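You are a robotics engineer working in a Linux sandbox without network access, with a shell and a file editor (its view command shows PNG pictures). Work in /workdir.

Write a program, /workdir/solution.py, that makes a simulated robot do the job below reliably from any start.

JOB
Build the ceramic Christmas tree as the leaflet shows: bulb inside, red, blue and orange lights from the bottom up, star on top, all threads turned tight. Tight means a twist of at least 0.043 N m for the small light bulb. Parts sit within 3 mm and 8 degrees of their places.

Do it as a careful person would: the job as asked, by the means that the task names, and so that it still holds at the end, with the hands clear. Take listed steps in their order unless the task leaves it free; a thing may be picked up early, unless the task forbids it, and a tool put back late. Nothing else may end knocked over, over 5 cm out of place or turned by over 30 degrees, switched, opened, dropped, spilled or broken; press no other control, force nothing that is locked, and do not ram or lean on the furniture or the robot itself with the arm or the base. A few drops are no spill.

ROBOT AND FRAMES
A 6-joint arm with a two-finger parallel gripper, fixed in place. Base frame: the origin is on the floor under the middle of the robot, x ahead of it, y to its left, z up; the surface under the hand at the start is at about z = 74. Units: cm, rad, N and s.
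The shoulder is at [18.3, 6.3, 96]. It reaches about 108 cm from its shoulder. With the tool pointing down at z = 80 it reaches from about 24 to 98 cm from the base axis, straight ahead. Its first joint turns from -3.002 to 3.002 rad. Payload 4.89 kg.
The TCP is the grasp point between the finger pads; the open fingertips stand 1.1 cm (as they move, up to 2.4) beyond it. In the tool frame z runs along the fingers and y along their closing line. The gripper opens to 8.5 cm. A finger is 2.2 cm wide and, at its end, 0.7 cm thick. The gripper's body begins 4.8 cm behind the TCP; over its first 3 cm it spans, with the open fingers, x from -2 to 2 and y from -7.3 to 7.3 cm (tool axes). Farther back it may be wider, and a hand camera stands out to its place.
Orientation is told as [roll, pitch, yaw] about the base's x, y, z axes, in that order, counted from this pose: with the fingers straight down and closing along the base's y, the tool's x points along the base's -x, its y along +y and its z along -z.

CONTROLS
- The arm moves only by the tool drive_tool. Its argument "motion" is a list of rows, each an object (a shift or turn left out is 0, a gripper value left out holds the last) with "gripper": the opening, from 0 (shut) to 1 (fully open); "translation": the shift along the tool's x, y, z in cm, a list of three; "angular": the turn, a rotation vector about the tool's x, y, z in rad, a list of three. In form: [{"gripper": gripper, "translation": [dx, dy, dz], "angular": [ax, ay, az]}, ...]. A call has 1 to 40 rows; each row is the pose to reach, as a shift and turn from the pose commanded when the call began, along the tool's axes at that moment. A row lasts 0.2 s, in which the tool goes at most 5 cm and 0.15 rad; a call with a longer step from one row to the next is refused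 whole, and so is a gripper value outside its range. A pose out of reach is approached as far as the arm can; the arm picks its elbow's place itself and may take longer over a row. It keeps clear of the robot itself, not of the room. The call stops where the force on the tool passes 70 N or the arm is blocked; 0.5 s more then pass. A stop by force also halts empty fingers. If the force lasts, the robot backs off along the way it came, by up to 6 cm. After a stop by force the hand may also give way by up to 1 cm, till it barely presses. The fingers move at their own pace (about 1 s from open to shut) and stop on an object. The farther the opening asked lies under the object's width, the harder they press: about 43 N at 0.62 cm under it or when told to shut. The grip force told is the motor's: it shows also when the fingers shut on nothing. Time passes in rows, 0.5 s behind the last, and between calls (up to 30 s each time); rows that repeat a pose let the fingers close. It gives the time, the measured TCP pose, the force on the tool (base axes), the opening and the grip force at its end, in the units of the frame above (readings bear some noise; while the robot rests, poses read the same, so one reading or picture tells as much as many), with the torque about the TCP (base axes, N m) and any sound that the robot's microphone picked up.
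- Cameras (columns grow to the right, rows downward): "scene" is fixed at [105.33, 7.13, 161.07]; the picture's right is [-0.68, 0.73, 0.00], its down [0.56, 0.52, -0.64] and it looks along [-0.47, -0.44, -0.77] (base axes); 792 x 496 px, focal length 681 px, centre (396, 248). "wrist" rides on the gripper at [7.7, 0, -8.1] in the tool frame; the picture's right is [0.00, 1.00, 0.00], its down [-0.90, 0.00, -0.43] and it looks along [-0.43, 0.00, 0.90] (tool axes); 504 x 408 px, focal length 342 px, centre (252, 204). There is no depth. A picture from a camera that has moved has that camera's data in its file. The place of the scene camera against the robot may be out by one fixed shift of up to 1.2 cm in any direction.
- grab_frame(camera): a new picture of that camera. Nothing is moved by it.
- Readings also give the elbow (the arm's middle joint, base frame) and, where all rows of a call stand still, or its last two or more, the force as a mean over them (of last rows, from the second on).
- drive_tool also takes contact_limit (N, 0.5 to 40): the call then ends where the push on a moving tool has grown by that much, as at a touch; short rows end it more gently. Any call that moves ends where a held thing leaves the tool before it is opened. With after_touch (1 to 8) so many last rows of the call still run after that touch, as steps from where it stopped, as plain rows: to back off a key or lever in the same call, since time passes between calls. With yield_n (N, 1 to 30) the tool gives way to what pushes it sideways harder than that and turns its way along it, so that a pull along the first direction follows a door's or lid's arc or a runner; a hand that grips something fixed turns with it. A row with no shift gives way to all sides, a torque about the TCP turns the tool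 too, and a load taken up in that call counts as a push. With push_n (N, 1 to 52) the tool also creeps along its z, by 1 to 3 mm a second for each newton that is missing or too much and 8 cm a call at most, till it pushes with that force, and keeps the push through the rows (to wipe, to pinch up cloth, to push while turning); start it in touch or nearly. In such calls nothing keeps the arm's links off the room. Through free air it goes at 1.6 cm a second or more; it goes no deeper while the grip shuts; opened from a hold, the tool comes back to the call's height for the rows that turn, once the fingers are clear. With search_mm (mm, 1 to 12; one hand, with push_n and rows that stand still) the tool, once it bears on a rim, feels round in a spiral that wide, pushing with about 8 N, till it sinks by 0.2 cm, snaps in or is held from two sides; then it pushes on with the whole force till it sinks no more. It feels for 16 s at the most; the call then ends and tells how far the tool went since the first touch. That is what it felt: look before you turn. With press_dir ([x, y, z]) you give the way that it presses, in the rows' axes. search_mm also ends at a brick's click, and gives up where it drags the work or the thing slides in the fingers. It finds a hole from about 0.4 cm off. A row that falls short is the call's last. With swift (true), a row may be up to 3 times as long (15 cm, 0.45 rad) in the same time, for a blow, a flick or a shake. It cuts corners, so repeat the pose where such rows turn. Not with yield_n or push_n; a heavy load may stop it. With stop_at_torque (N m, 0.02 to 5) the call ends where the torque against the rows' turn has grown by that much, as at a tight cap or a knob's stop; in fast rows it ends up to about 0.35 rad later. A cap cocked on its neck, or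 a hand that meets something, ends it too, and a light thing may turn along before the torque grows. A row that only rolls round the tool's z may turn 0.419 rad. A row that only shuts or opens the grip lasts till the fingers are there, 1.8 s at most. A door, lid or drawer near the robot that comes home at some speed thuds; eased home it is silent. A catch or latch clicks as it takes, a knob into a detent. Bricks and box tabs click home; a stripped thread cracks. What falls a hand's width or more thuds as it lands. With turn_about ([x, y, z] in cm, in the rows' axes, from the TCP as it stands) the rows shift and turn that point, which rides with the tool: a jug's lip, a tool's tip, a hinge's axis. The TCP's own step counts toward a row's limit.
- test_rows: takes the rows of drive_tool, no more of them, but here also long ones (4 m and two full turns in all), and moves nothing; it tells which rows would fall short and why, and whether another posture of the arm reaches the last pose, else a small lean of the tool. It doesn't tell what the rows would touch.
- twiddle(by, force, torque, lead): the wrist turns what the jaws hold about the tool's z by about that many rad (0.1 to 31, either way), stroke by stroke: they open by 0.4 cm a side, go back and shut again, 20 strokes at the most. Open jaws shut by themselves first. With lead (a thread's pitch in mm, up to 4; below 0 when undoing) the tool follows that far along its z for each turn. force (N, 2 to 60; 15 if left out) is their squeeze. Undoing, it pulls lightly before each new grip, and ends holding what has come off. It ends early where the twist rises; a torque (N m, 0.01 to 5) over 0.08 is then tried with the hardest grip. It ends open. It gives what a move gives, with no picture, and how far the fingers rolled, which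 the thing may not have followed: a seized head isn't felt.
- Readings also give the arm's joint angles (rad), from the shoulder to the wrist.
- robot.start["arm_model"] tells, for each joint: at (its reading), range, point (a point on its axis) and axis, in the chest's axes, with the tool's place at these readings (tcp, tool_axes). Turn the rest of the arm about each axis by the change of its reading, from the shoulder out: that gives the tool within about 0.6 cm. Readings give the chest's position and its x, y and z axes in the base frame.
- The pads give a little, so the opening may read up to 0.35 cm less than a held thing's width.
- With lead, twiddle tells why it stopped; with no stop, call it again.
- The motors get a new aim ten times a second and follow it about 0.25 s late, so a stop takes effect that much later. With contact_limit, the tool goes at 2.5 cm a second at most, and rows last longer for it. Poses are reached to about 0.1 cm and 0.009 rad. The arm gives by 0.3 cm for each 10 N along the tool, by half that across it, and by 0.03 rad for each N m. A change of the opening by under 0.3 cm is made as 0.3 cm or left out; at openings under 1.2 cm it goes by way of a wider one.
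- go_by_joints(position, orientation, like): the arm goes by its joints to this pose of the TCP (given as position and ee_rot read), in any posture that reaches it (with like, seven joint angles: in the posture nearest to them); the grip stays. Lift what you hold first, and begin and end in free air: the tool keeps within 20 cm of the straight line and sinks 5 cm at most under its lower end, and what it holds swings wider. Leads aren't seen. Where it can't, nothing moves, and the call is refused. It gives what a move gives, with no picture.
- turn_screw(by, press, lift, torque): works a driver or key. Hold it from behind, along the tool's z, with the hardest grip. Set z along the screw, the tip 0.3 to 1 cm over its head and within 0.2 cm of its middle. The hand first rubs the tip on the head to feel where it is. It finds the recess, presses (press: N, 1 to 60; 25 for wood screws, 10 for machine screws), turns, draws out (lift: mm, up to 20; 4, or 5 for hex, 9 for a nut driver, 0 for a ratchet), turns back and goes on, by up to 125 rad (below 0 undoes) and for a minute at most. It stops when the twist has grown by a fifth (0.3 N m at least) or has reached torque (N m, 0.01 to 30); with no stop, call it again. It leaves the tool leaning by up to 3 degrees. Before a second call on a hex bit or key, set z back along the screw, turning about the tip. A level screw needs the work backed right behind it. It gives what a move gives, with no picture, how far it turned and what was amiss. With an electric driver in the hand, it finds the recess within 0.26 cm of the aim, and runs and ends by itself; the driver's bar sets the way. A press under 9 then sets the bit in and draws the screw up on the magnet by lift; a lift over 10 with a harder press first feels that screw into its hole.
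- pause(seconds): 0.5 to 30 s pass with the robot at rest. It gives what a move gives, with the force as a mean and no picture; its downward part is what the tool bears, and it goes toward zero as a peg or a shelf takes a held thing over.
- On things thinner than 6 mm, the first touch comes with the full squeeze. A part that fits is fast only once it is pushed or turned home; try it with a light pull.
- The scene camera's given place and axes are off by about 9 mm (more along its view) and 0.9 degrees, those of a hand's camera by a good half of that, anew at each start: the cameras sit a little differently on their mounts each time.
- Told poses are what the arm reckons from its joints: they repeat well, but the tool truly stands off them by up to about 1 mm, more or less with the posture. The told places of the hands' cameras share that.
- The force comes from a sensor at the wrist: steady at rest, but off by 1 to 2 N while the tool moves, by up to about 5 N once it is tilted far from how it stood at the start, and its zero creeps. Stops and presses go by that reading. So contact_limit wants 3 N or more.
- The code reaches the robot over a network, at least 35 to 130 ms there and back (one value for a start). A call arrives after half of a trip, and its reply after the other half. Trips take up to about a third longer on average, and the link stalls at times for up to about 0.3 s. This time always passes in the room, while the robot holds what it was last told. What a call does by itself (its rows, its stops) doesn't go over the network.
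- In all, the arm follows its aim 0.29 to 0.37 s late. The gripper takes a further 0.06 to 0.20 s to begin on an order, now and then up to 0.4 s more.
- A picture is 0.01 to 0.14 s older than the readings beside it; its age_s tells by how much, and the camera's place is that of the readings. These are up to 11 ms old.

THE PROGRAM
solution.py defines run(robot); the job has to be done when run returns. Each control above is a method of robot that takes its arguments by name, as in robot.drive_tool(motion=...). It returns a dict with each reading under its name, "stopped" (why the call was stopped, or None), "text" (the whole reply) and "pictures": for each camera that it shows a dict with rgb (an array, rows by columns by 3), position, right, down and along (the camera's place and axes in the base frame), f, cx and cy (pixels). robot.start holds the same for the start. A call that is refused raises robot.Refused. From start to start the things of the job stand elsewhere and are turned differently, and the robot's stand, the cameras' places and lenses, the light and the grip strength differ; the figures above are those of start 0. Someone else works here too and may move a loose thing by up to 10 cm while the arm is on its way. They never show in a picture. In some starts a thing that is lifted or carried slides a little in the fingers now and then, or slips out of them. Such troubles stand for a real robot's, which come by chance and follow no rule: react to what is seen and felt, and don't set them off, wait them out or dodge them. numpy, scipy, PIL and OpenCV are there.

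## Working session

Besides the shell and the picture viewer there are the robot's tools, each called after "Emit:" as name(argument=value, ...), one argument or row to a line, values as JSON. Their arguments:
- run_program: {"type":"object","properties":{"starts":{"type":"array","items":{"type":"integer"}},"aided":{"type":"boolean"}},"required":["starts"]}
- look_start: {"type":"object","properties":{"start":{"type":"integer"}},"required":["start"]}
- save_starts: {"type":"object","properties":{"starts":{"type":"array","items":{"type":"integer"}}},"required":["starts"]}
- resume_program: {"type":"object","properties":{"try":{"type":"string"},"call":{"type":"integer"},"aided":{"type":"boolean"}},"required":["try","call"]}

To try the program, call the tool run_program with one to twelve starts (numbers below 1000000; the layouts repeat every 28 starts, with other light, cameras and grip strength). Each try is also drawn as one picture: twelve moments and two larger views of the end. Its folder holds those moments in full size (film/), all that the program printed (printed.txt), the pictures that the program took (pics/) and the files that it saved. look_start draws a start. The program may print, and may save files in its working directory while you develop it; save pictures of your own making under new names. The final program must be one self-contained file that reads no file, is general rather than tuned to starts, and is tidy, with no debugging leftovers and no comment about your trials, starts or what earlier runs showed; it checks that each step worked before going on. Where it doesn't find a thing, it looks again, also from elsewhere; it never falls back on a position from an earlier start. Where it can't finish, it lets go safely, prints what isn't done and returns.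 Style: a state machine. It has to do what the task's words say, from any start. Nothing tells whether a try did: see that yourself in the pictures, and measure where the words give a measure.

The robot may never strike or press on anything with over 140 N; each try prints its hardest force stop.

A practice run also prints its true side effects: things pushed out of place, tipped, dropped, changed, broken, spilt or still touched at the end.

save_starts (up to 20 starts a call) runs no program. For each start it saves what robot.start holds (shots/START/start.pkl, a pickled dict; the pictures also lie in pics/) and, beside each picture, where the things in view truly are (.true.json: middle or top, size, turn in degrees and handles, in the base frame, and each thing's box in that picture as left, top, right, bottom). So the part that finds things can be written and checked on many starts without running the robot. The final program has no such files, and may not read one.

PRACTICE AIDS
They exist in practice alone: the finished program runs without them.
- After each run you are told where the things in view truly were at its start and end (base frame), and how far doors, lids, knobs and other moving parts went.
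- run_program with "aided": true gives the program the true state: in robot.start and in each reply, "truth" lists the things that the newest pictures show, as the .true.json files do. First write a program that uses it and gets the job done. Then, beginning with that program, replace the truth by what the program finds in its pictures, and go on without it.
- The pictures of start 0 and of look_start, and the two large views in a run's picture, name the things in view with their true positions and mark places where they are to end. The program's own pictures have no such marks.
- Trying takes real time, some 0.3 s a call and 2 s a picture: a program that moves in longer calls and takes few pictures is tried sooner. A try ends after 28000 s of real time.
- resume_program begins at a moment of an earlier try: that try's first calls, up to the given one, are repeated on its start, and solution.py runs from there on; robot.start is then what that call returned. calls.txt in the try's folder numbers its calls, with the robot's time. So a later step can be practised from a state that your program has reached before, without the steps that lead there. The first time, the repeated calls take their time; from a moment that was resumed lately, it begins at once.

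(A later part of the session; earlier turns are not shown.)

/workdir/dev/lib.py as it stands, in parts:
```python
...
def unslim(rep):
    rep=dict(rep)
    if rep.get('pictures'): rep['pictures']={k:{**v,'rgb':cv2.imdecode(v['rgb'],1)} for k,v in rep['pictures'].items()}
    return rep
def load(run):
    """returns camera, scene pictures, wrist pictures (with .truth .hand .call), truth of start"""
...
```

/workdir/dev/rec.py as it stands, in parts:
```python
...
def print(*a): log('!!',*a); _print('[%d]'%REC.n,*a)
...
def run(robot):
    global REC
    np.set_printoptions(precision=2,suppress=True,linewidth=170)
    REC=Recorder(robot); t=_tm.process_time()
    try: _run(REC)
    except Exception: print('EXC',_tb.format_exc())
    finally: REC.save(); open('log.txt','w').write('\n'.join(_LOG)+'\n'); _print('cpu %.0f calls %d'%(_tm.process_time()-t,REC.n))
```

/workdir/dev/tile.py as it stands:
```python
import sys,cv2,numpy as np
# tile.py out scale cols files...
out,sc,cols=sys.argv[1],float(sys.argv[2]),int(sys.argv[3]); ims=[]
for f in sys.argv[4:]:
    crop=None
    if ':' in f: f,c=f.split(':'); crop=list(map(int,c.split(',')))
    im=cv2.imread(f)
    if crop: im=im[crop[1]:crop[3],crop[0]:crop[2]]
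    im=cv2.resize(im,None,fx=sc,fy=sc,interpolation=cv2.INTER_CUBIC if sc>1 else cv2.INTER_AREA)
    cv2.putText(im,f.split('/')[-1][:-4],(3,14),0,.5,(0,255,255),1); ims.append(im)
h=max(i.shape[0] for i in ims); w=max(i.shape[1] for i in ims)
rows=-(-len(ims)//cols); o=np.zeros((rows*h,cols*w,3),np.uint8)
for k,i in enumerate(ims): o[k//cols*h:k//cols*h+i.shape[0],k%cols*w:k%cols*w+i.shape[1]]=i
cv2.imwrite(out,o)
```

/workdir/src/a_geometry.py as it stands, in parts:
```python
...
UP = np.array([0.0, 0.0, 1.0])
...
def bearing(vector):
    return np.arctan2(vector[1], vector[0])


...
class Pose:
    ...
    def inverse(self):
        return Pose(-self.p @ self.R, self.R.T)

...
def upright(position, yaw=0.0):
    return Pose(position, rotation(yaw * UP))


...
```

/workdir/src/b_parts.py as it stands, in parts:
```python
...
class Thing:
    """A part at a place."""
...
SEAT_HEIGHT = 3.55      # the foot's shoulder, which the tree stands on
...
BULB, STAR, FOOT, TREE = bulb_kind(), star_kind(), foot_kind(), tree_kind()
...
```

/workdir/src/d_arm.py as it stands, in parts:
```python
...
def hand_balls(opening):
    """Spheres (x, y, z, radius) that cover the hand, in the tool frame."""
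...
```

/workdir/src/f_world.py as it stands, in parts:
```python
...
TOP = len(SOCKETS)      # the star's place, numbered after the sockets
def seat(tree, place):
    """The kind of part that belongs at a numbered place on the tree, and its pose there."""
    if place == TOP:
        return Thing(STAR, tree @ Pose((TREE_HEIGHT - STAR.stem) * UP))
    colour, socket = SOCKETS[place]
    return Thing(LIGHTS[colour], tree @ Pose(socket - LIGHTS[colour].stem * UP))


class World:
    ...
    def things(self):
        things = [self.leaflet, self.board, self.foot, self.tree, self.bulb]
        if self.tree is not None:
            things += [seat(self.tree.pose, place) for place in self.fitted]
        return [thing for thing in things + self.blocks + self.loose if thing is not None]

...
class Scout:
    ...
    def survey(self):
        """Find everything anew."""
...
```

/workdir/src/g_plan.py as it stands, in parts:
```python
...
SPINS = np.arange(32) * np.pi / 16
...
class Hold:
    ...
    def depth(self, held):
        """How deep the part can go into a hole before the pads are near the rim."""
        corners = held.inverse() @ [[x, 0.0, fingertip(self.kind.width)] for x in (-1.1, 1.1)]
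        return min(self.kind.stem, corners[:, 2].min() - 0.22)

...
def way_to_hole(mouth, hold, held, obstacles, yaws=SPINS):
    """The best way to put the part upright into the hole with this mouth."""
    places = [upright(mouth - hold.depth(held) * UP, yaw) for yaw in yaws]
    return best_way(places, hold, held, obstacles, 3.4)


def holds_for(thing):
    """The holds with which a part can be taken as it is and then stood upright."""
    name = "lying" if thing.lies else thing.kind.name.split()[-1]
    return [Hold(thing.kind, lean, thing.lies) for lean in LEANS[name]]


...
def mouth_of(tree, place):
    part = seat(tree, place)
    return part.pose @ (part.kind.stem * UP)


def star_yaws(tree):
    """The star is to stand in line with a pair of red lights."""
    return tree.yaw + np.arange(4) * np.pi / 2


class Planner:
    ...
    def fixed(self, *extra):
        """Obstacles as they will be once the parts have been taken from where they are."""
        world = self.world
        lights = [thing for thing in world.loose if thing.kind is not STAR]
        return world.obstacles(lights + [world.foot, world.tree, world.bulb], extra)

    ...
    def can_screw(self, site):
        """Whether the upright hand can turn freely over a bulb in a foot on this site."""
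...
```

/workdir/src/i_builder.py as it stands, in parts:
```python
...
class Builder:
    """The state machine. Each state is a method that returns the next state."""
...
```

```bash
cd /workdir; cat src/c_vision.py src/e_find.py
```

```text
# ---------------------------------------------------------------------------------------------
# Pictures
# ---------------------------------------------------------------------------------------------

TABLE_CHROMA = np.array([0.09, -0.18])      # log(R/G) and log(B/G) of the table top
TABLE_BRIGHTNESS = 145.0
CONTRASTS = {"red": (1.0, -1.25, 0.0), "orange": (1.0, -1.25, 0.0), "blue": (-0.5, -0.55, 1.0),
             "yellow": (0.0, 1.0, -1.4), "brass": (0.3, 0.7, -1.5), "green": (-1.6, 1.5, 0.0),
             "white": (-0.6, 0.0, 1.0), "dark": (-0.2, -0.3, -0.2), "wood": (0.75, 0.0, -1.1)}


def chroma(image):
    logs = np.log(image + 4.0)
    return logs[..., 0] - logs[..., 1], logs[..., 2] - logs[..., 1]


def sample(image, pixels):
    pixels = np.asarray(pixels, np.float32)
    return cv2.remap(image, pixels[..., 0], pixels[..., 1], cv2.INTER_LINEAR,
                     borderMode=cv2.BORDER_REPLICATE)


def paint_hull(canvas, pixels):
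    hull = cv2.convexHull(np.round(np.asarray(pixels) * 16).astype(np.int32))
    cv2.fillConvexPoly(canvas, hull, 1, shift=4)


class Camera:
    """What is learnt about a camera: how it sits on its mount, and its colour balance."""

    def __init__(self):
        self.mount = Pose()
        self.gain = np.ones(3, np.float32)

    def balance(self, pictures):
        """Scale the channels so that the table top gets its usual colour."""
        pixels = np.vstack([cv2.blur(picture.rgb, (5, 5))[::6, ::6].reshape(-1, 3)
                            for picture in pictures]).astype(np.float32)
        colours, middle = np.stack(chroma(pixels), 1), TABLE_CHROMA
        for window in (0.08, 0.06, 0.04, 0.04):
            table = (norm(colours - middle) < window) & (pixels[:, 1] > 60)
            if table.mean() < 0.06:
                return
            middle = np.median(colours[table], 0)
        red, blue = np.exp(TABLE_CHROMA - middle)
        self.gain = np.float32([red, 1.0, blue]) * TABLE_BRIGHTNESS / np.median(pixels[table, 1])
        for picture in pictures:
            picture.forget()


class Picture:
    """A picture with its camera's geometry and the colour masks drawn from it."""

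    def __init__(self, data, camera, fingers=()):
        self.rgb, self.camera = data["rgb"], camera
        self.told = Pose(data["position"], np.c_[data["right"], data["down"], data["along"]])
        self.focal = data["f"]
        self.centre = np.array([data["cx"], data["cy"]]) - 0.5
        self.size = np.array(self.rgb.shape[1::-1])
        hidden = np.zeros(self.rgb.shape[:2], np.uint8)
        for corners in fingers:
            paint_hull(hidden, self.project(corners))
        self.hidden = hidden > 0
        self.forget()

    def forget(self):
        self._masks, self._contrasts = None, {}

    @property
    def pose(self):
        return self.told @ self.camera.mount

    def depth(self, points):
        return (self.pose.inverse() @ points)[..., 2]

    def project(self, points):
        local = self.pose.inverse() @ points
        return local[..., :2] / np.maximum(local[..., 2:], 0.5) * self.focal + self.centre

    def rays(self, pixels):
        flat = (np.asarray(pixels, float) - self.centre) / self.focal
        return unit(np.concatenate([flat, np.ones_like(flat[..., :1])], -1) @ self.pose.R.T)

    def on_plane(self, pixels, z):
        rays, eye = self.rays(pixels), self.pose.p
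        return eye + rays * ((z - eye[2]) / np.minimum(rays[..., 2:], -1e-3))

    def lookup(self, image, pixels):
        index = np.clip(np.round(pixels), 0, self.size - 1).astype(int)
        return image[index[..., 1], index[..., 0]]

    def open_at(self, pixels, margin=2):
        """Which pixels lie in the picture and clear of the fingers."""
        inside = ((pixels >= margin) & (pixels < self.size - margin)).all(-1)
        return inside & ~self.lookup(self.hidden, pixels)

    def shows(self, points, margin=2):
        return self.open_at(self.project(points), margin) & (self.depth(points) > 3.0)

    def balanced(self):
        return cv2.GaussianBlur(self.rgb.astype(np.float32), (0, 0), 0.6) * self.camera.gain

    def mask(self, colour):
        if self._masks is None:
            image = self.balanced()
            (a, b), light = chroma(image), image[..., 1] / TABLE_BRIGHTNESS
            golden = (a > 0.03) & (a < 0.46)
            self._masks = {
                "table": (np.abs(a - 0.09) < 0.07) & (np.abs(b + 0.185) < 0.06) & (light > 0.3),
                "white": (np.abs(a - 0.02) < 0.09) & (b > -0.125) & (b < 0.1) & (light > 0.45),
                "paper": (np.abs(a - 0.04) < 0.09) & (b > -0.17) & (b < 0.05) & (light > 0.45),
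                "wood": (a > 0.15) & (a < 0.46) & (b < -0.27) & (b > -0.8),
                "green": (a < -0.13) & (b < -0.06) & (light < 1.1),
                "dark": (light < 0.4) & (np.abs(a) < 0.3) & (np.abs(b) < 0.35),
                "red": (a > 0.62) & (b > -0.1 - 0.45 * a),
                "orange": (a > 0.43) & (b < -0.1 - 0.7 * a) & (b < -0.55),
                "blue": (b > 0.3) & (b > a + 0.4) & (image[..., 2] > 30),
                "yellow": golden & (b < -1.05),
                "brass": golden & (b < -0.42),
            }
        return self._masks[colour]

    def contrast(self, colour):
        """An image that is bright on things of this colour and darker around them."""
        if colour not in self._contrasts:
            self._contrasts[colour] = self.balanced() @ np.float32(CONTRASTS[colour])
        return self._contrasts[colour]

    def patches(self, colour):
        """Middles and areas (px^2) of the whole patches of a colour."""
        mask = cv2.morphologyEx(self.mask(colour).astype(np.uint8), cv2.MORPH_CLOSE,
                                np.ones((3, 3), np.uint8))
        _, _, stats, middles = cv2.connectedComponentsWithStats(mask)
        corner, extent, area = stats[:, :2], stats[:, 2:4], stats[:, 4]
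        whole = (corner > 0).all(1) & (corner + extent < self.size).all(1) & (area >= 12)
        whole &= self.open_at(np.nan_to_num(middles))
        return middles[whole], area[whole]

    def dots(self):
        """Middles and diameters (px) of the dark, round spots on a brighter ground."""
        grey = self.balanced()[..., :2].mean(2)
        ground = cv2.morphologyEx(grey, cv2.MORPH_CLOSE,
                                  cv2.getStructuringElement(cv2.MORPH_ELLIPSE, (21, 21)))
        dark = ((grey < 0.55 * ground) & (ground > 55) & ~self.hidden).astype(np.uint8)
        count, labels, stats, _ = cv2.connectedComponentsWithStats(dark, connectivity=4)
        found = []
        for index in range(1, count):
            x, y, width, height, area = stats[index]
            if not (5 <= area <= 330 and area > 0.5 * width * height
                    and 4 <= x < self.size[0] - width - 4 and 4 <= y < self.size[1] - height - 4):
                continue
            window = np.s_[y - 4:y + height + 4, x - 4:x + width + 4]
            spot = (labels[window] == index).astype(np.uint8)
            near = cv2.dilate(spot, np.ones((3, 3), np.uint8))
            rim = grey[window][cv2.dilate(spot, np.ones((5, 5), np.uint8)) > near]
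            inner, outer = np.percentile(grey[window][spot > 0], 30), np.percentile(rim, 25)
            if np.percentile(rim, 10) < max(1.5 * inner, 50.0):
                continue
            moments = cv2.moments(near * np.clip(
                (0.9 * outer - grey[window]) / (0.9 * outer - 1.2 * inner), 0.0, 1.0))
            found.append([x - 4 + moments["m10"] / moments["m00"],
                          y - 4 + moments["m01"] / moments["m00"], max(width, height)])
        found = np.array(found).reshape(-1, 3)
        return found[:, :2], found[:, 2]


# ---------------------------------------------------------------------------------------------
# Fitting shapes to pictures
# ---------------------------------------------------------------------------------------------

def contour(picture, outline, pose):
    """Points along a shape's silhouette: (in its own frame, pixels, outward normals, colour)."""
    hulls = []
    for corners, colour in outline:
        pixels = picture.project(pose @ corners).astype(np.float32)
        order = cv2.convexHull(pixels, returnPoints=False)[:, 0]
        hulls.append((corners[order], pixels[order], colour))
    for corners, pixels, colour in hulls:
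        loop = np.r_[np.arange(len(pixels)), 0]
        run = np.r_[0.0, np.cumsum(norm(np.diff(pixels[loop], axis=0)))]
        marks = np.linspace(0.0, run[-1], int(np.clip(run[-1] / 2.5, 10, 70)), endpoint=False)
        points = np.stack([np.interp(marks, run, column) for column in corners[loop].T], 1)
        seen = picture.project(pose @ points)
        normals = unit(np.roll(seen, -1, 0) - np.roll(seen, 1, 0))[:, ::-1] * [1.0, -1.0]
        normals *= np.sign(np.sum(normals * (seen - seen.mean(0))))
        keep = picture.open_at(seen - 2.5 * normals, 6)
        for _, other, other_colour in hulls:
            if other is not pixels and other_colour == colour:
                keep &= np.array([cv2.pointPolygonTest(other, tuple(map(float, pixel)), False) < 0
                                  for pixel in seen + 1.2 * normals])
        if keep.any():
            yield points[keep], seen[keep], normals[keep], colour


def edge_offsets(picture, pixels, normals, colour, reach):
    """How far along each normal the colour ends; NaN where no edge is seen."""
    steps = np.arange(-reach - 1.0, reach + 1.01, 0.5)
    spots = pixels[:, None] + steps[:, None] * normals[:, None]
    sideways = (normals[:, ::-1] * [1.0, -1.0])[:, None]
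    profile = sum(sample(picture.contrast(colour), spots + k * sideways) for k in (-1, 0, 1)) / 3
    drop, steps = profile[:, :-2] - profile[:, 2:], steps[1:-1]
    weighted = drop * np.exp(-0.5 * (steps / reach) ** 2)
    peaks = (drop[:, 1:-1] >= drop[:, :-2]) & (drop[:, 1:-1] >= drop[:, 2:])
    best = np.argmax(weighted[:, 1:-1] * peaks, 1) + 1
    rows = np.arange(len(pixels))
    before, top, after = drop[rows, best - 1], drop[rows, best], drop[rows, best + 1]
    shift = 0.25 * (before - after) / np.minimum(before - 2 * top + after, -1e-6)
    return np.where((top > 3.5) & peaks[rows, best - 1], steps[best] + shift, np.nan)


def fit_shape(outline, pose, pictures, slack, reach=6.0, frame=None, start=None):
    """Move a shape onto its edges in the pictures.

    `slack` holds how far it may plausibly be from `pose`: three shifts along and three turns
    about the axes of `frame`. Returns the pose and the share of the silhouette that fits.
    """
    frame = Pose(pose.p) if frame is None else frame
    scale = np.r_[slack, 0.4]       # the last unknown is a common bias of the edges, in pixels
    state = np.zeros(7)
    if start is not None:
        state[:3] = (start @ (pose.inverse() @ frame.p) - frame.p) @ frame.R
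        state[3:6] = rotation_vector(start.R @ pose.R.T) @ frame.R

    def placed(values):
        return pose.turned(rotation(frame.R @ values[3:6]), frame.p).shifted(frame.R @ values[:3])

    share = 0.0
    for span in (reach, reach, max(reach / 2, 2.5), max(reach / 2, 2.5), 2.5, 2.5):
        current, rows, gaps, weights = placed(state), [], [], []
        nudged = [placed(state + 1e-3 * np.eye(7)[k]) for k in range(6)]
        for picture in pictures:
            for points, pixels, normals, colour in contour(picture, outline, current):
                slopes = [np.sum((picture.project(other @ points) - pixels) * normals, 1) / 1e-3
                          for other in nudged]
                rows.append(np.c_[np.stack(slopes, 1), np.ones(len(points))])
                gaps.append(edge_offsets(picture, pixels, normals, colour, span) - state[6])
                weights.append(np.full(len(points), 0.6))
        if not rows:
            return current, 0.0
        rows, gaps, weights = np.vstack(rows), np.concatenate(gaps), np.concatenate(weights)
        found, step = np.isfinite(gaps), np.zeros(7)
        for _ in range(4):
            errors = gaps[found] - rows[found] @ step
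            weighted = rows[found].T * weights[found] / (1 + (errors / (0.3 * span)) ** 2)
            step = np.linalg.solve(weighted @ rows[found] + np.diag(scale ** -2.0),
                                   weighted @ gaps[found] - state * scale ** -2.0)
        state += step
        share = np.sum(np.abs(gaps[found] - rows[found] @ step) < 1.2) / max(len(gaps), 12)
    return placed(state), share


def overlap(outline, pose, pictures):
    """Area (cm^2) of a shape that shows its colours, less the area that does not."""
    total = 0.0
    for picture in pictures:
        shapes = [(picture.project(pose @ corners), colour) for corners, colour in outline]
        everything = np.vstack([pixels for pixels, _ in shapes])
        low = np.clip(everything.min(0) - 1, 0, picture.size - 1).astype(int)
        high = np.clip(everything.max(0) + 2, low + 1, picture.size).astype(int)
        window = np.s_[low[1]:high[1], low[0]:high[0]]
        for colour in {colour for _, colour in shapes}:
            canvas = np.zeros(picture.hidden[window].shape, np.uint8)
            for pixels in (pixels for pixels, other in shapes if other == colour):
                paint_hull(canvas, pixels - low)
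            inside = picture.mask(colour)[window][(canvas > 0) & ~picture.hidden[window]]
            scale = picture.depth(pose.p) / picture.focal
            total += (1.6 * inside.sum() - 0.6 * inside.size) * scale ** 2
    return total / len(pictures)


def crossing(eyes, rays):
    """The point nearest to all these lines of sight."""
    across = np.eye(3) - rays[:, :, None] * rays[:, None, :]
    return np.linalg.solve(across.sum(0), np.einsum("nij,nj->i", across, eyes))


def triangulate(kind, pictures, lowest, highest):
    """Places at which patches of the kind's colour and size agree between pictures.

    Returns (place, pictures that show it), the best supported first.
    """
    sights = [(index, picture.pose.p, picture.rays(middle), area / picture.focal ** 2)
              for index, picture in enumerate(pictures)
              for middle, area in zip(*picture.patches(kind.colour))]
    if len(sights) < 2:
        return []
    source, eyes, rays, solid = (np.array(column) for column in zip(*sights))
    along = np.array([pictures[index].pose.axis for index in source])

    def misses(place):
        offsets = place - eyes
        area = solid * np.sum(offsets * along, 1) ** 2 * np.sum(rays * along, 1)
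        miss = norm(np.cross(offsets, rays)) / (0.3 + 0.06 * kind.area[1])
        return np.where((area > kind.area[0]) & (area < kind.area[1]), miss, np.inf)

    options = []
    for i, j in itertools.combinations(range(len(sights)), 2):
        normal = np.cross(rays[i], rays[j])
        if (source[i] == source[j] or norm(normal) < 0.17
                or abs((eyes[i] - eyes[j]) @ normal) > 1.5 * norm(normal)):
            continue
        place = crossing(eyes[[i, j]], rays[[i, j]])
        miss = misses(place)
        if lowest < place[2] < highest and max(miss[i], miss[j]) < 1.0:
            options.append((np.sum(1.5 - miss[miss < 1.0]), place, np.flatnonzero(miss < 1.0)))
    found, used = [], np.zeros(len(sights), bool)
    for _, place, members in sorted(options, key=lambda option: -option[0]):
        if len(set(source[members[~used[members]]])) >= 2:
            used[members] = True
            views = [pictures[index] for index in sorted(set(source[members]))]
            found.append((crossing(eyes[members], rays[members]), views))
    return found


def resting_axes(kind):
    """A spread of the ways in which a small part can stand, lean or lie."""
    turns = [rotation(angle * UP) for angle in np.arange(16) * np.pi / 8]
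    lying = [turn @ rotation([np.pi / 2, 0.0, 0.0]) for turn in turns]
    if kind is STAR:
        return turns[:8] + lying
    return [np.eye(3)] + lying + [turn @ rotation([0.6, 0.0, 0.0]) for turn in turns[::2]]


def measure_small(kind, place, pictures):
    """The pose of the small part whose colour shows at this place, and how well it fits."""
    pictures = sorted(pictures, key=lambda picture: picture.depth(place))[:3]
    guesses = [Pose(place - kind.spot * R[:, 2], R) for R in resting_axes(kind)]
    guesses.sort(key=lambda guess: -overlap(kind.outline, guess, pictures))
    reach = np.clip(0.5 * pictures[0].focal / pictures[0].depth(place), 3.0, 8.0)
    slack = (0.5, 0.5, 0.5, 0.4, 0.4, 0.4 if kind is STAR else 1e-3)
    fits = [fit_shape(kind.outline, guess, pictures, slack, reach, Pose(place, guess.R))
            for guess in guesses[:3]]
    pose, share = max(fits, key=lambda fit: fit[1])
    filled = overlap(kind.outline, pose, pictures) > 0.3 * kind.area[0]
    return pose, share if filled else 0.0


def match_pattern(pattern, poses, sightings, tolerance):
    """Score each pose by how many pattern points have a sighting on them.

    A sighting is (picture, pixels, indices of the pattern points that the pixels may be).
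    """
    points = np.array([pose @ pattern for pose in poses])
    scores = np.zeros(len(poses))
    for picture, pixels, indices in sightings:
        if len(pixels):
            gaps = cKDTree(pixels).query(picture.project(points[:, indices]))[0]
            gaps *= picture.depth(points[:, indices]) / picture.focal
            scores += np.clip(1 - (gaps / tolerance) ** 2, 0.0, None).sum(1)
    return scores


def pair_up(points, sightings, tolerance):
    """The (picture, pattern indices, pixels) of the sightings that lie on these points."""
    pairs = []
    for picture, pixels, indices in sightings:
        if len(pixels):
            indices = np.asarray(indices)
            gaps, nearest = cKDTree(pixels).query(picture.project(points[indices]))
            close = gaps * picture.depth(points[indices]) / picture.focal < tolerance
            if close.any():
                pairs.append((picture, indices[close], pixels[nearest[close]]))
    return pairs


def fit_pattern(pattern, pose, sightings, slack, tolerances=(0.6, 0.3)):
    """Refine a pose on point sightings; returns it with the pairs that were used."""
    def placed(values):
        return Pose(pose.p + values[:3], rotation(values[3:]) @ pose.R)

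    def errors(values):
        points = placed(values) @ pattern
        return np.concatenate([(picture.project(points[indices]) - pixels).ravel()
                               for picture, indices, pixels in pairs] + [0.6 * values / slack])

    state, pairs = np.zeros(6), []
    for tolerance in tolerances:
        pairs = pair_up(placed(state) @ pattern, sightings, tolerance)
        state = least_squares(errors, state, loss="soft_l1", f_scale=0.8, x_scale=slack).x
    return placed(state), pairs


# ---------------------------------------------------------------------------------------------
# Finding the large things
# ---------------------------------------------------------------------------------------------

def frame_points(length, width, z, count):
    """Points round a rectangle, clear of its corners."""
    shares = np.linspace(-0.38, 0.38, count)
    return np.array([[side * length / 2, share * width, z] for side in (-1, 1) for share in shares]
                    + [[share * length, side * width / 2, z] for side in (-1, 1) for share in shares])


# What is to be seen on and round each thing: (points, colour, weight), the weights adding to one.
SIGNS = {
    TREE: [(ring(7.0, 1.0, 8), "green", 0.35), (ring(4.0, 9.0, 8), "green", 0.25),
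           (ring(1.5, 15.0, 4), "green", 0.15), (ring(0.5, 19.0, 4), "green", 0.25),
           (ring(3.5, 20.0, 8), "green", -0.25), (ring(11.5, 1.0, 8), "green", -0.3)],
    FOOT: [(ring(4.8, 3.0, 10), "white", 0.35), (ring(6.5, 1.0, 10), "white", 0.2),
           (ring(0.4, 5.0, 4), "dark", 0.2), (ring(9.0, 1.0, 12), "table", 0.25)],
    BOARD: [(frame_points(16.3, 12.7, 2.0, 4), "wood", 0.45), (ring(3.5, 2.0, 6), "wood", 0.2),
            (frame_points(20.5, 17.0, 2.0, 4), "table", 0.35)],
    BLOCK: [(frame_points(4.6, 4.6, 2.0, 3), "wood", 0.6),
            (frame_points(8.0, 8.0, 2.0, 3), "table", 0.4)],
    LEAFLET: [(np.array([on_leaflet(*place) for place in LEAFLET_TREES]), "green", 0.7),
              (np.array([on_leaflet(*place) for place in LEAFLET_BLANKS]), "paper", 0.3)],
}


class Chart:
    """A plan of the table on which pictures vote for the colour at each place and height."""

    CELL = 0.5

    def __init__(self, pictures, table, corners):
        self.pictures, self.table, self.votes = pictures, table, {}
        low, high = corners.min(0) - 8.0, corners.max(0) + 8.0
        self.cells = np.stack(np.meshgrid(*map(np.arange, low, high, [self.CELL] * 2)), -1)

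    def share(self, colour, height):
        """The share of the pictures in which each cell has the colour at this height."""
        key = colour, round(height * 2) / 2
        if key not in self.votes:
            points = np.dstack([self.cells, np.full(self.cells.shape[:2], self.table + key[1])])
            hits, shown = np.zeros((2, *self.cells.shape[:2]), np.float32)
            for picture in self.pictures:
                pixels = picture.project(points)
                seen = picture.open_at(pixels) & (picture.depth(points) > 3.0)
                shown += seen
                hits += seen & picture.lookup(picture.mask(colour), pixels)
            self.votes[key] = (hits + 0.1) / (shown + 0.4)
        return self.votes[key]

    def outline(self):
        """Corners of the table top, as far as it has been seen; None if it is not in view."""
        top = cv2.morphologyEx((self.share("table", 0.0) > 0.45).astype(np.uint8), cv2.MORPH_OPEN,
                               np.ones((9, 9), np.uint8))
        count, labels, stats, _ = cv2.connectedComponentsWithStats(top)
        if count < 2:
            return None
        cells = self.cells[labels == 1 + np.argmax(stats[1:, 4])].astype(np.float32)
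        return cv2.approxPolyDP(cv2.convexHull(cells), 1.0, True)[:, 0].astype(float)

    def search(self, kind, yaws, avoid=()):
        """The pose at which the signs of a thing fit best, and their score (0 to 1)."""
        free = np.ones(self.cells.shape[:2], bool)
        for place, radius in avoid:
            free &= apart(self.cells, place) > radius
        best = -1.0, None
        for yaw in yaws:
            score = np.zeros(free.shape, np.float32)
            for points, colour, weight in SIGNS[kind]:
                for x, y, z in upright((0.0, 0.0, 0.0), yaw) @ points:
                    shift = np.float32([[1, 0, -x / self.CELL], [0, 1, -y / self.CELL]])
                    score += weight / len(points) * cv2.warpAffine(self.share(colour, z), shift,
                                                                   free.shape[::-1])
            score = cv2.GaussianBlur(score, (0, 0), 1.0) * free
            cell = np.unravel_index(np.argmax(score), score.shape)
            if score[cell] > best[0]:
                best = score[cell], upright((*self.cells[cell], self.table), yaw)
        return best[::-1]


def dot_sightings(pictures, pattern, place, diameter):
    """The dark dots in each picture that are about as large as a hole near this place."""
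    sightings = []
    for picture in pictures:
        pixels, sizes = picture.dots()
        sizes = sizes * picture.depth(place) / picture.focal
        fitting = (sizes > 0.5 * diameter) & (sizes < 1.9 * diameter)
        sightings.append((picture, pixels[fitting], np.arange(len(pattern))))
    return sightings


def calibrate(camera, board, pictures):
    """Fit the camera's mount and the board's pose together to the holes of the board."""
    def unpack(values):
        camera.mount = Pose(values[:3], rotation(values[3:6]))
        return upright(board.p + values[6:9], board.yaw + values[9])

    def errors(values):
        holes = unpack(values) @ BOARD_HOLES
        return np.concatenate([(picture.project(holes[indices]) - pixels).ravel()
                               for picture, indices, pixels in pairs] + [0.3 * values[:6] / slack])

    slack = np.array([0.5, 0.5, 0.5, 0.01, 0.01, 0.01])
    sightings = dot_sightings(pictures, BOARD_HOLES, board.p, 2 * BOARD_HOLE_RADIUS)
    state = np.r_[camera.mount.p, rotation_vector(camera.mount.R), np.zeros(4)]
    for tolerance in (2.0, 0.8, 0.3):
        pairs = pair_up(unpack(state) @ BOARD_HOLES, sightings, tolerance)
        state = least_squares(errors, state, loss="soft_l1", f_scale=0.5, x_scale="jac").x
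    misses = errors(state)[:-6]
    return unpack(state), len(misses) >= 90 and np.median(np.abs(misses)) < 0.4


ON_TABLE = np.array([1.0, 1.0, 0.02, 1e-3, 1e-3, 0.1])      # slack of a thing that stands flat


def measure_flat(thing, pictures, slack=ON_TABLE, reach=7.0):
    """Fit the outline of a thing that stands on the table; returns the pose and its fit."""
    corners = thing.pose @ np.vstack([piece for piece, _ in thing.kind.outline])
    pictures = [picture for picture in pictures
                if picture.depth(corners).min() > 5.0 and picture.shows(corners).any()]
    return fit_shape(thing.kind.outline, thing.pose, pictures, slack, reach)


def measure_board(pose, pictures):
    """The board's pose from its holes, and how many sightings of them there were."""
    sightings = dot_sightings(pictures, BOARD_HOLES, pose.p, 2 * BOARD_HOLE_RADIUS)
    pose, pairs = fit_pattern(BOARD_HOLES, pose, sightings, ON_TABLE, (1.5, 0.5, 0.3))
    return pose, sum(len(indices) for _, indices, _ in pairs)


def tree_sightings(pictures, place):
    """The pattern of the tree's sockets and lights, and where the pictures show such things."""
    sockets = np.array([socket for _, socket in SOCKETS])
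    sightings = dot_sightings(pictures, sockets, place + 8.0 * UP, 2 * SOCKET_RADIUS)
    for colour, kind in LIGHTS.items():
        indices = [len(sockets) + k for k, socket in enumerate(SOCKETS) if socket[0] == colour]
        sightings += [(picture, picture.patches(colour)[0], indices) for picture in pictures]
    return np.vstack([sockets, sockets + (kind.spot - kind.stem) * UP]), sightings


def measure_tree(rough, heights, pictures, within=4.5):
    """The upright tree's pose near a place, and how many sockets were seen to agree with it."""
    pattern, sightings = tree_sightings(pictures, rough)
    offsets = np.arange(-within, within + 0.1, 0.5)
    guesses = [upright((rough[0] + x, rough[1] + y, z), yaw) for x in offsets for y in offsets
               for z in heights for yaw in np.arange(0.0, np.pi / 2, 0.07)]
    guess = guesses[np.argmax(match_pattern(pattern, guesses, sightings, 0.7))]
    pose, pairs = fit_pattern(pattern, guess, sightings, np.array([1, 1, 0.3, 0.015, 0.015, 0.2]))
    return pose, sum(len(indices) for _, indices, _ in pairs)


def shows_colour(part, pictures):
    """Whether most of the pictures have the part's colour at its middle."""
    around = part.spot + ring(0.2, 0.0, 6)
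    return np.mean([picture.lookup(picture.mask(part.kind.colour), picture.project(around))
                    for picture in pictures]) > 0.4


def socket_is_empty(foot, pictures):
    """Whether the pictures look into the dark mouth of the foot's socket."""
    mouth = foot @ ring(0.55, SOCKET_HEIGHT + 0.3, 12)
    return np.mean([picture.lookup(picture.mask("dark"), picture.project(mouth))
                    for picture in pictures]) > 0.4


def find_hole(picture, mouth, radius):
    """Where the picture shows the mouth of the hole that is expected here."""
    if radius is None:
        return mouth
    pixels = dot_sightings([picture], [mouth], mouth, 2 * radius)[0][1]
    places = [place for place in picture.on_plane(pixels, mouth[2]) if apart(place, mouth) < 0.45]
    return min(places, key=lambda place: apart(place, mouth), default=mouth)
```

```bash
cd /workdir; cat >> dev/lib.py <<'EOF'
VERB=[True]
class End(BaseException): pass
class Replay:
    """feeds recorded replies; raises End at call `until`"""
    class Refused(Exception): pass
    def __init__(s,run,until=10**9):
        s.log=pickle.load(open(f'/workdir/runs/{run}/log.pkl','rb')); s.n=0; s.until=min(until,len(s.log)-1); s.start=unslim(s.log[0][2]); s.warned=False
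    def __getattr__(s,name):
        def call(**kw):
            if s.n>=s.until: s.next=(name,kw); raise End
            s.n+=1; nm,k,rep=s.log[s.n]
            if nm!=name: print('DIVERGED',s.n,nm,name); raise End
            if nm=='drive_tool' and not s.warned and (len(k['motion'])!=len(kw['motion']) or np.abs(np.array(k['motion'][-1].get('translation',0))-kw['motion'][-1].get('translation',0)).max()>0.3):
                print('differs at',s.n); s.warned=True
            return unslim(rep)
        return call
    def truth(s,upto=None):
        T={}
        for n,(name,kw,rep) in enumerate(s.log[:upto or s.n+1]):
            for t in rep.get('truth') or []: T[(t['name'],tuple(np.round(np.array(t['centre'])/2)))]=t
        return list(T.values())
def log(*a):
    if VERB[0]: print('   log:',*a)
def replay(run,until=10**9,verb=False):
    r=Replay(run,until); b=Builder(r); VERB[0]=verb
    try: b.run()
    except End: pass
    VERB[0]=True
    return b,r
def surveyed(run):
    r=Replay(run); b=Builder(r); b.scout.survey(); return b,r
EOF
cd dev; cat > p1.py <<'EOF'
from lib import *
t=time.time(); b,r=surveyed('012_start2'); print(time.time()-t, r.n)
w=b.world; P=b.planner
for th in w.things(): print(th.kind.name, th.pose.p, '%.2f %.2f'%(th.pose.tilt,th.pose.yaw))
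site=w.foot.pose.p
print(P.can_screw(site))
pose=upright(site+SEAT_HEIGHT*UP,0.3); obs=P.fixed(Thing(TREE,pose))
for place in range(13):
    part=seat(pose,place); out=[]
    for h in holds_for(part):
        way=way_to_hole(mouth_of(pose,place),h,h.pose,obs,star_yaws(pose) if place==TOP else SPINS[::2])
        out.append(None if way is None else round(way.worth,2))
    print(place,out)
EOF
python p1.py
```

```text
12.052303075790405 48
leaflet [ 70.27 -70.45  73.92] 0.00 3.08
board [ 41.48 -43.43  73.9 ] 0.00 -0.00
foot [ 67.37 -51.9   73.91] 0.00 0.03
tree [ 94.13 -49.32  73.93] 0.02 1.38
block [ 36.45 -57.93  73.92] 0.00 -0.00
block [ 51.16 -60.09  73.92] 0.00 0.07
red light [ 46.99 -50.86  74.7 ] 0.06 -0.77
red light [ 55.8  -35.95  73.9 ] 0.00 -0.00
red light [ 36.36 -29.77  73.9 ] 0.00 0.00
red light [ 63.59 -34.78  73.9 ] 0.00 0.77
blue light [ 28.01 -45.79  73.9 ] 0.00 0.00
blue light [ 29.4  -56.83  73.9 ] 0.00 -0.00
blue light [ 80.6  -47.45  73.9 ] 0.00 0.00
blue light [ 56.68 -65.03  73.9 ] 0.00 0.00
orange light [ 44.84 -60.45  73.9 ] 0.00 0.00
orange light [ 25.3  -39.89  73.9 ] 0.00 0.00
orange light [ 61.98 -27.13  73.9 ] 0.00 -0.00
orange light [ 30.05 -27.25  73.9 ] 0.00 0.00
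bulb [ 45.32 -27.88  75.1 ] 1.60 0.97
star [ 51.11 -60.04  74.77] 0.00 -3.07
True
0 [None, None, None, None, None, None]
1 [None, None, None, None, None, np.float64(0.65)]
2 [None, None, None, None, None, None]
3 [None, None, None, None, None, None]
4 [None, None, None, None, None, None]
5 [None, None, None, None, None, None]
6 [None, None, None, None, None, None]
7 [None, None, None, None, None, None]
8 [np.float64(0.72), None, None, None, np.float64(0.61), np.float64(0.66)]
9 [np.float64(0.67), None, None, None, np.float64(0.64), np.float64(0.87)]
10 [np.float64(0.76), None, None, None, None, np.float64(0.39)]
11 [np.float64(0.79), None, None, None, None, None]
12 [np.float64(1.1), np.float64(1.13), np.float64(1.13), np.float64(1.13), np.float64(1.13)]
```

```bash
cd /workdir/dev; cat > p2.py <<'EOF'
from lib import *
pose=upright((60,-45,77.5),0.3); tree=Thing(TREE,pose)
pts=cKDTree(tree.surface)
for place in (0,4,8):
    part=seat(pose,place); print('place',place, 'bearing',bearing(part.pose.p-pose.p))
    for h in holds_for(part):
        out=[]
        for yaw in bearing(part.pose.p-pose.p)+np.pi+np.arange(-8,8)*np.pi/8:
            hand=upright(mouth_of(pose,place)-h.depth(h.pose)*UP,yaw)@h.pose.inverse()
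            B=hand_balls(round(h.opening,1)); g=pts.query(hand@B[:,:3])[0]-B[:,3]
            out.append((g.min(),g.argmin()))
        k=int(np.argmax([o[0] for o in out]))
        print(h.lean,'depth %.2f'%h.depth(h.pose),h.contact,np.array([o[0] for o in out]),B[out[k][1]])
EOF
python p2.py
```

```text
place 0 bearing 0.30000000000000027
0.1 depth 1.15 [0.35 0.   1.72] [-1.4  -1.94 -1.52 -1.79 -2.02 -1.63 -1.01 -0.46 -0.48 -1.   -1.01 -1.63 -2.02 -1.79 -1.52 -1.94] [-0.58  2.05  1.17  0.6 ]
0.25 depth 1.15 [0.44 0.   1.8 ] [-1.99 -1.98 -1.75 -2.16 -1.72 -1.39 -0.39 -0.34 -0.13 -0.62 -0.71 -1.39 -1.72 -2.16 -1.75 -1.98] [-0.77 -1.55  2.04  0.42]
0.4 depth 1.15 [0.49 0.   1.84] [-2.95 -2.22 -1.99 -1.89 -1.96 -1.03 -0.46 -0.37 -0.02 -0.37 -0.73 -1.03 -1.96 -1.89 -1.99 -2.22] [-0.77  1.55  2.04  0.42]
0.6 depth 1.15 [0.53 0.   1.88] [-3.55 -3.68 -1.81 -2.19 -1.28 -0.5  -0.45 -0.32  0.01 -0.32 -0.51 -0.88 -1.28 -2.19 -1.81 -3.68] [-0.77  1.55  2.04  0.42]
0.8 depth 1.15 [0.54 0.   1.9 ] [-4.07 -3.96 -2.07 -2.13 -1.09 -0.35 -0.21 -0.06  0.23 -0.06 -0.21 -0.95 -1.09 -2.13 -2.07 -3.96] [-0.77  1.55  2.04  0.42]
1.0 depth 1.15 [0.54 0.   1.89] [-3.53 -3.83 -2.2  -2.01 -1.01 -0.3  -0.25  0.08  0.42  0.08 -0.25 -0.37 -0.97 -2.01 -2.2  -3.83] [-0.77 -1.55  2.04  0.42]
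place 4 bearing 0.6926990816987244
0.1 depth 1.15 [0.35 0.   1.72] [-1.53 -0.64 -0.97 -1.58 -2.05 -1.19 -0.76 -0.41 -0.32 -0.57 -0.76 -1.19 -2.05 -1.58 -0.97 -0.23] [ 0.58 -2.05  1.17  0.6 ]
0.25 depth 1.15 [0.44 0.   1.8 ] [-1.12 -0.86 -1.11 -2.18 -1.26 -1.1  -0.44 -0.26 -0.32 -0.48 -0.49 -1.1  -1.26 -2.18 -1.11 -0.86] [-0.58  2.05  1.17  0.6 ]
0.4 depth 1.15 [0.49 0.   1.84] [-2.42 -2.02 -2.13 -2.13 -1.08 -0.93 -0.4  -0.4  -0.13 -0.4  -0.46 -0.93 -1.08 -2.13 -2.13 -2.02] [-0.77  1.55  2.04  0.42]
0.6 depth 1.15 [0.53 0.   1.88] [-3.52 -2.8  -2.05 -0.99 -1.03 -0.45 -0.33 -0.28 -0.28 -0.35 -0.46 -0.51 -1.03 -0.99 -2.05 -2.8 ] [-0.58  2.05  1.17  0.6 ]
0.8 depth 1.15 [0.54 0.   1.9 ] [-2.95 -1.74 -2.16 -1.   -1.   -0.46 -0.3  -0.13 -0.05 -0.13 -0.33 -0.57 -1.   -1.   -2.16 -1.74] [-0.77 -1.55  2.04  0.42]
1.0 depth 1.15 [0.54 0.   1.89] [-1.94 -1.89 -1.81 -0.95 -1.13 -0.44 -0.43 -0.1   0.21 -0.12 -0.43 -0.5  -0.88 -0.95 -1.81 -1.89] [-0.77  1.55  2.04  0.42]
place 8 bearing 1.0853981633974485
0.1 depth 1.15 [0.35 0.   1.72] [ 0.58  0.02 -0.48 -0.9  -1.11 -0.97 -0.3  -0.22  0.05 -0.22 -0.3  -0.97 -1.11 -0.9  -0.48  0.02] [ 0.77 -1.55  2.04  0.42]
0.25 depth 1.15 [0.44 0.   1.8 ] [ 0.35 -0.45 -0.89 -0.76 -0.81 -1.   -0.3  -0.25 -0.02 -0.25 -0.3  -1.   -0.81 -0.76 -0.89 -0.45] [ 1.1  -1.67 -4.74  1.15]
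0.4 depth 1.15 [0.49 0.   1.84] [-0.31 -0.86 -1.04 -0.98 -1.1  -0.49 -0.43 -0.15  0.09 -0.15 -0.43 -0.49 -1.1  -0.98 -1.04 -0.86] [-0.77  1.55  2.04  0.42]
0.6 depth 1.15 [0.53 0.   1.88] [-0.74 -0.83 -1.05 -1.   -1.16 -0.43 -0.48 -0.2   0.14 -0.2  -0.48 -0.43 -1.16 -1.   -1.05 -0.83] [-0.77 -1.55  2.04  0.42]
0.8 depth 1.15 [0.54 0.   1.9 ] [-1.3  -1.3  -1.11 -1.1  -0.33 -0.42 -0.24 -0.09  0.31 -0.09 -0.24 -0.42 -0.33 -1.1  -1.11 -1.3 ] [-0.77  1.55  2.04  0.42]
1.0 depth 1.15 [0.54 0.   1.89] [-0.87 -0.91 -0.88 -0.88 -0.42 -0.31 -0.26  0.08  0.53  0.08 -0.26 -0.31 -0.42 -0.88 -0.88 -0.91] [-0.77 -1.55  2.04  0.42]
```

```bash
cd /workdir; ls dev runs; ls runs/009*; ls runs/012_start2/pics | head -50; grep -n "def \|tilt\|lean" dev/exp9.py 2>/dev/null | head -40
```

```text
dev:
base.py
build.py
lib.py
m1.py
m2.py
m3.py
m4.py
m5.py
m6.py
mont.py
p1.py
p2.py
rec.py
summ.py
t1.py
t2.py
t3.py
t4.py
t5.py
t6.py
tile.py
x_sweep.py

runs:
002_start1
004_start5
005_start12
006_start12
007_start12
008_start12
009_start12
010_start0
010_start8
011_start10
011_start17
011_start18
011_start2
011_start21
011_start23
011_start25
011_start4
012_start2
calls.txt
film
film.png
p0.pkl
p0.png
p1.pkl
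p1.png
p2.pkl
p2.png
p3.pkl
p3.png
p4.pkl
p4.png
p5.pkl
p5.png
pics
printed.txt
solution.py
000_scene.json
000_scene.png
000_wrist.json
000_wrist.png
002_scene.json
002_scene.png
004_wrist.json
004_wrist.png
007_wrist.json
007_wrist.png
009_wrist.json
009_wrist.png
012_wrist.json
012_wrist.png
014_wrist.json
014_wrist.png
017_wrist.json
017_wrist.png
019_wrist.json
019_wrist.png
023_wrist.json
023_wrist.png
025_wrist.json
025_wrist.png
028_wrist.json
028_wrist.png
030_wrist.json
030_wrist.png
033_wrist.json
033_wrist.png
036_wrist.json
036_wrist.png
038_wrist.json
038_wrist.png
041_wrist.json
041_wrist.png
043_wrist.json
043_wrist.png
046_wrist.json
046_wrist.png
050_wrist.json
050_wrist.png
053_wrist.json
053_wrist.png
056_wrist.json
056_wrist.png
058_wrist.json
058_wrist.png
061_wrist.json
061_wrist.png
```

```bash
cd /workdir; tail -60 runs/009_start12/solution.py; cat runs/009_start12/printed.txt | cut -c1-200 | head -50; python dev/tile.py /tmp/a.png 1 3 runs/009_start12/p{0,1,2,3,4,5}.png
```

```text
    def take(s,r):
        s.r=r; s.p=np.array(r['position'],float); s.R=Rot.from_euler('xyz',r['ee_rot']).as_matrix()@R0
        s.q=np.array(r['joint angles']); return r
    def rows(s,p,R,step=4.5,astep=0.14,g=None):
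        d=s.cR.T@(np.asarray(p)-s.cp); w=rlog(s.cR.T@R)
        n=max(1,int(np.ceil(max(np.linalg.norm(d)/step,np.linalg.norm(w)/astep))))
        rows=[{'translation':(d*k/n).tolist(),'angular':(w*k/n).tolist()} for k in range(1,n+1)]
        if g is not None:
            for r in rows: r['gripper']=g
        return rows
    def move(s,p,R=None,step=4.5,astep=0.14,g=None,hold=0,**kw):
        R=s.cR if R is None else R
        rows=s.rows(p,R,step,astep,g); rows+= [rows[-1]]*hold
        r=s.take(s.robot.drive_tool(motion=rows,**kw))
        if r['stopped']: s.cp,s.cR=s.p.copy(),s.R.copy()
        else: s.cp,s.cR=np.array(p,float),R.copy()
        if r['stopped'] or np.linalg.norm(s.p-p)>0.15 or getattr(s,'v',0): print('move t=%.1f'%r['clock'],np.round(p,2),'err',np.round(s.p-p,2),np.round(rlog(s.R@R.T),3),'F',r['contact_force'],'op',r['opening'],r['grip_force'],r['stopped'],list(r.get('pictures',{})))
        return r
    def grip(s,w,hold=0):
        r=s.take(s.robot.drive_tool(motion=[{'gripper':w/8.5}]*(1+hold)))
        print('grip t=%.1f'%r['clock'],w,'op',r['opening'],r['grip_force'],'F',r['contact_force'],r['stopped']); return r
    def snap(s,name,cam='wrist'):
        r=s.robot.grab_frame(camera=cam); pic=r['pictures'][cam]
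        pickle.dump({**s.r,**r},open(f'{name}.pkl','wb'))
        cv2.imwrite(f'{name}.png',pic['rgb'][:,:,::-1]); return r
CAMP=np.array([7.7,0,-8.1]); CAMA=unit([-0.43,0,0.9])
def lookpose(target,dist,yaw,tilt):
    R=down(yaw,tilt); c=np.asarray(target,float)-dist*(R@CAMA)
    return c-R@CAMP,R
def truth(r,name): return [t for t in (r['truth']['things'] if isinstance(r['truth'],dict) else r['truth']) if name in t['name']]
def ray(pic,u,v):
    return np.asarray(pic['along'])+np.asarray(pic['right'])*(u-pic['cx'])/pic['f']+np.asarray(pic['down'])*(v-pic['cy'])/pic['f']
def onplane(pic,u,v,z):
    d=ray(pic,u,v); c=np.asarray(pic['position']); return c+d*(z-c[2])/d[2]
def one(r,name): return [t for t in r['truth'] if t['name']==name][0]
def tr(a,name,label=''):
    r=a.robot.grab_frame(camera='scene')
    for t in r['truth']:
        if t['name']==name: print('  TRUE',label,t['name'],t['centre'],'yaw',t['yaw'],'tilt',t['tilt'],t['foot_top_z'],{k:v for k,v in t.items() if k not in('name','centre','yaw','tilt','foot_top_z','size','box')})
    return r
def brief(r,label=''):
    t=[l for l in r['text'].split('\n') if not l.startswith(('chest','elbow','joint'))]; print(label,' | '.join(t))
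def run(robot):
    a=Arm(robot); a.take(robot.pause(seconds=.5)); a.cp,a.cR=a.p.copy(),a.R.copy()
    def near(l):
        r=robot.grab_frame(camera='wrist'); print(l,'tcp',a.p,'F',a.r['contact_force'],[(t['centre'],t['tilt']) for t in r['truth'] if 'peg' in t['name'] and t['centre'][2]>77])
    R=down(0.19); p=np.array([73.5,-0.75,84.0]); a.move(p,R,step=1); a.grip(.9); a.move(p+[0,0,1.8],step=.5)
    import io,contextlib
    for off in ([.1,0],[0,.2],[-.2,0],[0,-.3],[-.3,0],[0,.4],[0,0]):
        o=np.r_[off,0]
        with contextlib.redirect_stdout(io.StringIO()):
            a.move(p+o+[0,0,1.6],step=.5,hold=1); a.move(p+o-[0,0,.3],step=.15,contact_limit=3.5)
        near(off)
        a.move(a.cp+[0,0,1.6],step=.5)
    a.move(p,step=.3); a.grip(2.2); a.move(p+[-3,0,6]); a.move([70,-15,95])
    S=np.array([82.1,-21.4,79.0]); R=down(np.radians(-87)); c=np.array([0,0,1.4]); p=S-R@c
    a.move(p+[0,0,6],R,g=.35); a.snap('p0'); a.move(p,step=1.5,hold=1); a.grip(0.7); a.snap('p1'); tr(a,'tree star'); a.move(p+[0,0,4],step=1);a.snap('p2'); tr(a,'tree star')
    a.move([76,-12,108],down(0.19)); t=one(tr(a,'ceramic tree'),'ceramic tree'); tr(a,'tree star')
    p=np.array([81.75,0.8,97.55+4.2])-R@c
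    a.move(p+[0,0,2],hold=2); a.snap('p3'); tr(a,'tree star'); a.move(p-[0,0,2],step=.15,contact_limit=4); a.snap('p4'); tr(a,'tree star'); a.move(p-[0,0,2],step=.1,contact_limit=6); a.grip(3); tr(a,'tree star'); a.move(a.cp+[-1,0,3]); a.snap('p5'); tr(a,'tree star')
grip t=199.9 0.9 op 1.28 16.1 F [0.3, -0.3, 0.8] None
[0.1, 0] tcp [73.57 -0.71 83.94] F [0.0, -0.4, 1.6] [([73.6, -0.7, 82.0], 1)]
[0, 0.2] tcp [73.54 -0.6  83.93] F [0.1, -0.3, 1.5] [([73.5, -0.5, 82.0], 1)]
[-0.2, 0] tcp [73.28 -0.74 85.14] F [0.1, -0.3, 1.7] [([73.3, -0.7, 83.2], 1)]
[0, -0.3] tcp [73.51 -1.07 85.11] F [-0.1, 0.0, 2.0] [([73.5, -1.0, 83.2], 1)]
[-0.3, 0] tcp [73.19 -0.75 85.09] F [0.1, -0.4, 1.7] [([73.2, -0.7, 83.2], 1)]
[0, 0.4] tcp [73.53 -0.38 83.93] F [0.2, -0.3, 1.9] [([73.5, -0.3, 82.0], 1)]
[0, 0] tcp [73.4  -0.74 83.94] F [0.6, -0.4, 2.0] [([73.4, -0.7, 82.0], 1)]
grip t=245.9 2.2 op 2.16 0.1 F [-0.1, -0.1, 1.1] None
move t=251.9 [ 82.1 -21.4  86.4] err [ 0.11  0.11 -0.02] [0.001 0.003 0.005] F [0.1, -0.4, 0.5] op 2.96 0.0 None []
grip t=256.1 0.7 op 1.16 18.4 F [0.4, -0.3, 0.5] None
  TRUE  tree star [82.2, -21.4, 78.2] yaw -87.0 tilt 2 [74.8, 81.5] {}
  TRUE  tree star [82.2, -21.4, 82.2] yaw -87.0 tilt 2 [78.8, 85.5] {}
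  TRUE  ceramic tree [81.7, 0.8, 87.6] yaw 11.0 tilt 1 [77.5, 97.7] {}
  TRUE  tree star [76.2, -11.9, 105.7] yaw 10.0 tilt 2 [102.4, 109.1] {}
  TRUE  tree star [81.9, 0.9, 102.9] yaw 10.0 tilt 2 [99.5, 106.2] {}
move t=269.5 [ 81.75   0.8  101.15] err [0.03 0.05 0.81] [-0.004  0.003  0.004] F [0.1, -0.5, 0.9] op 1.16 18.0 stopped in row 23: the force on the tool changed by as much as was asked; the commanded 
  TRUE  tree star [81.9, 0.9, 99.7] yaw 10.0 tilt 2 [96.3, 103.1] {}
move t=271.6 [ 81.75   0.8  101.15] err [0.03 0.06 0.81] [0. 0. 0.] F [0.3, -0.7, 1.3] op 1.16 18.7 stopped in row 5: the force on the tool changed by as much as was asked; the commanded pose now lies
grip t=272.9 3 op 3.0 0.0 F [-0.1, -0.5, 1.0] None
  TRUE  tree star [81.9, 0.7, 99.7] yaw 10.0 tilt 1 [96.3, 103.1] {}
  TRUE  tree star [81.9, 0.7, 99.7] yaw 10.0 tilt 1 [96.3, 103.1] {}
```

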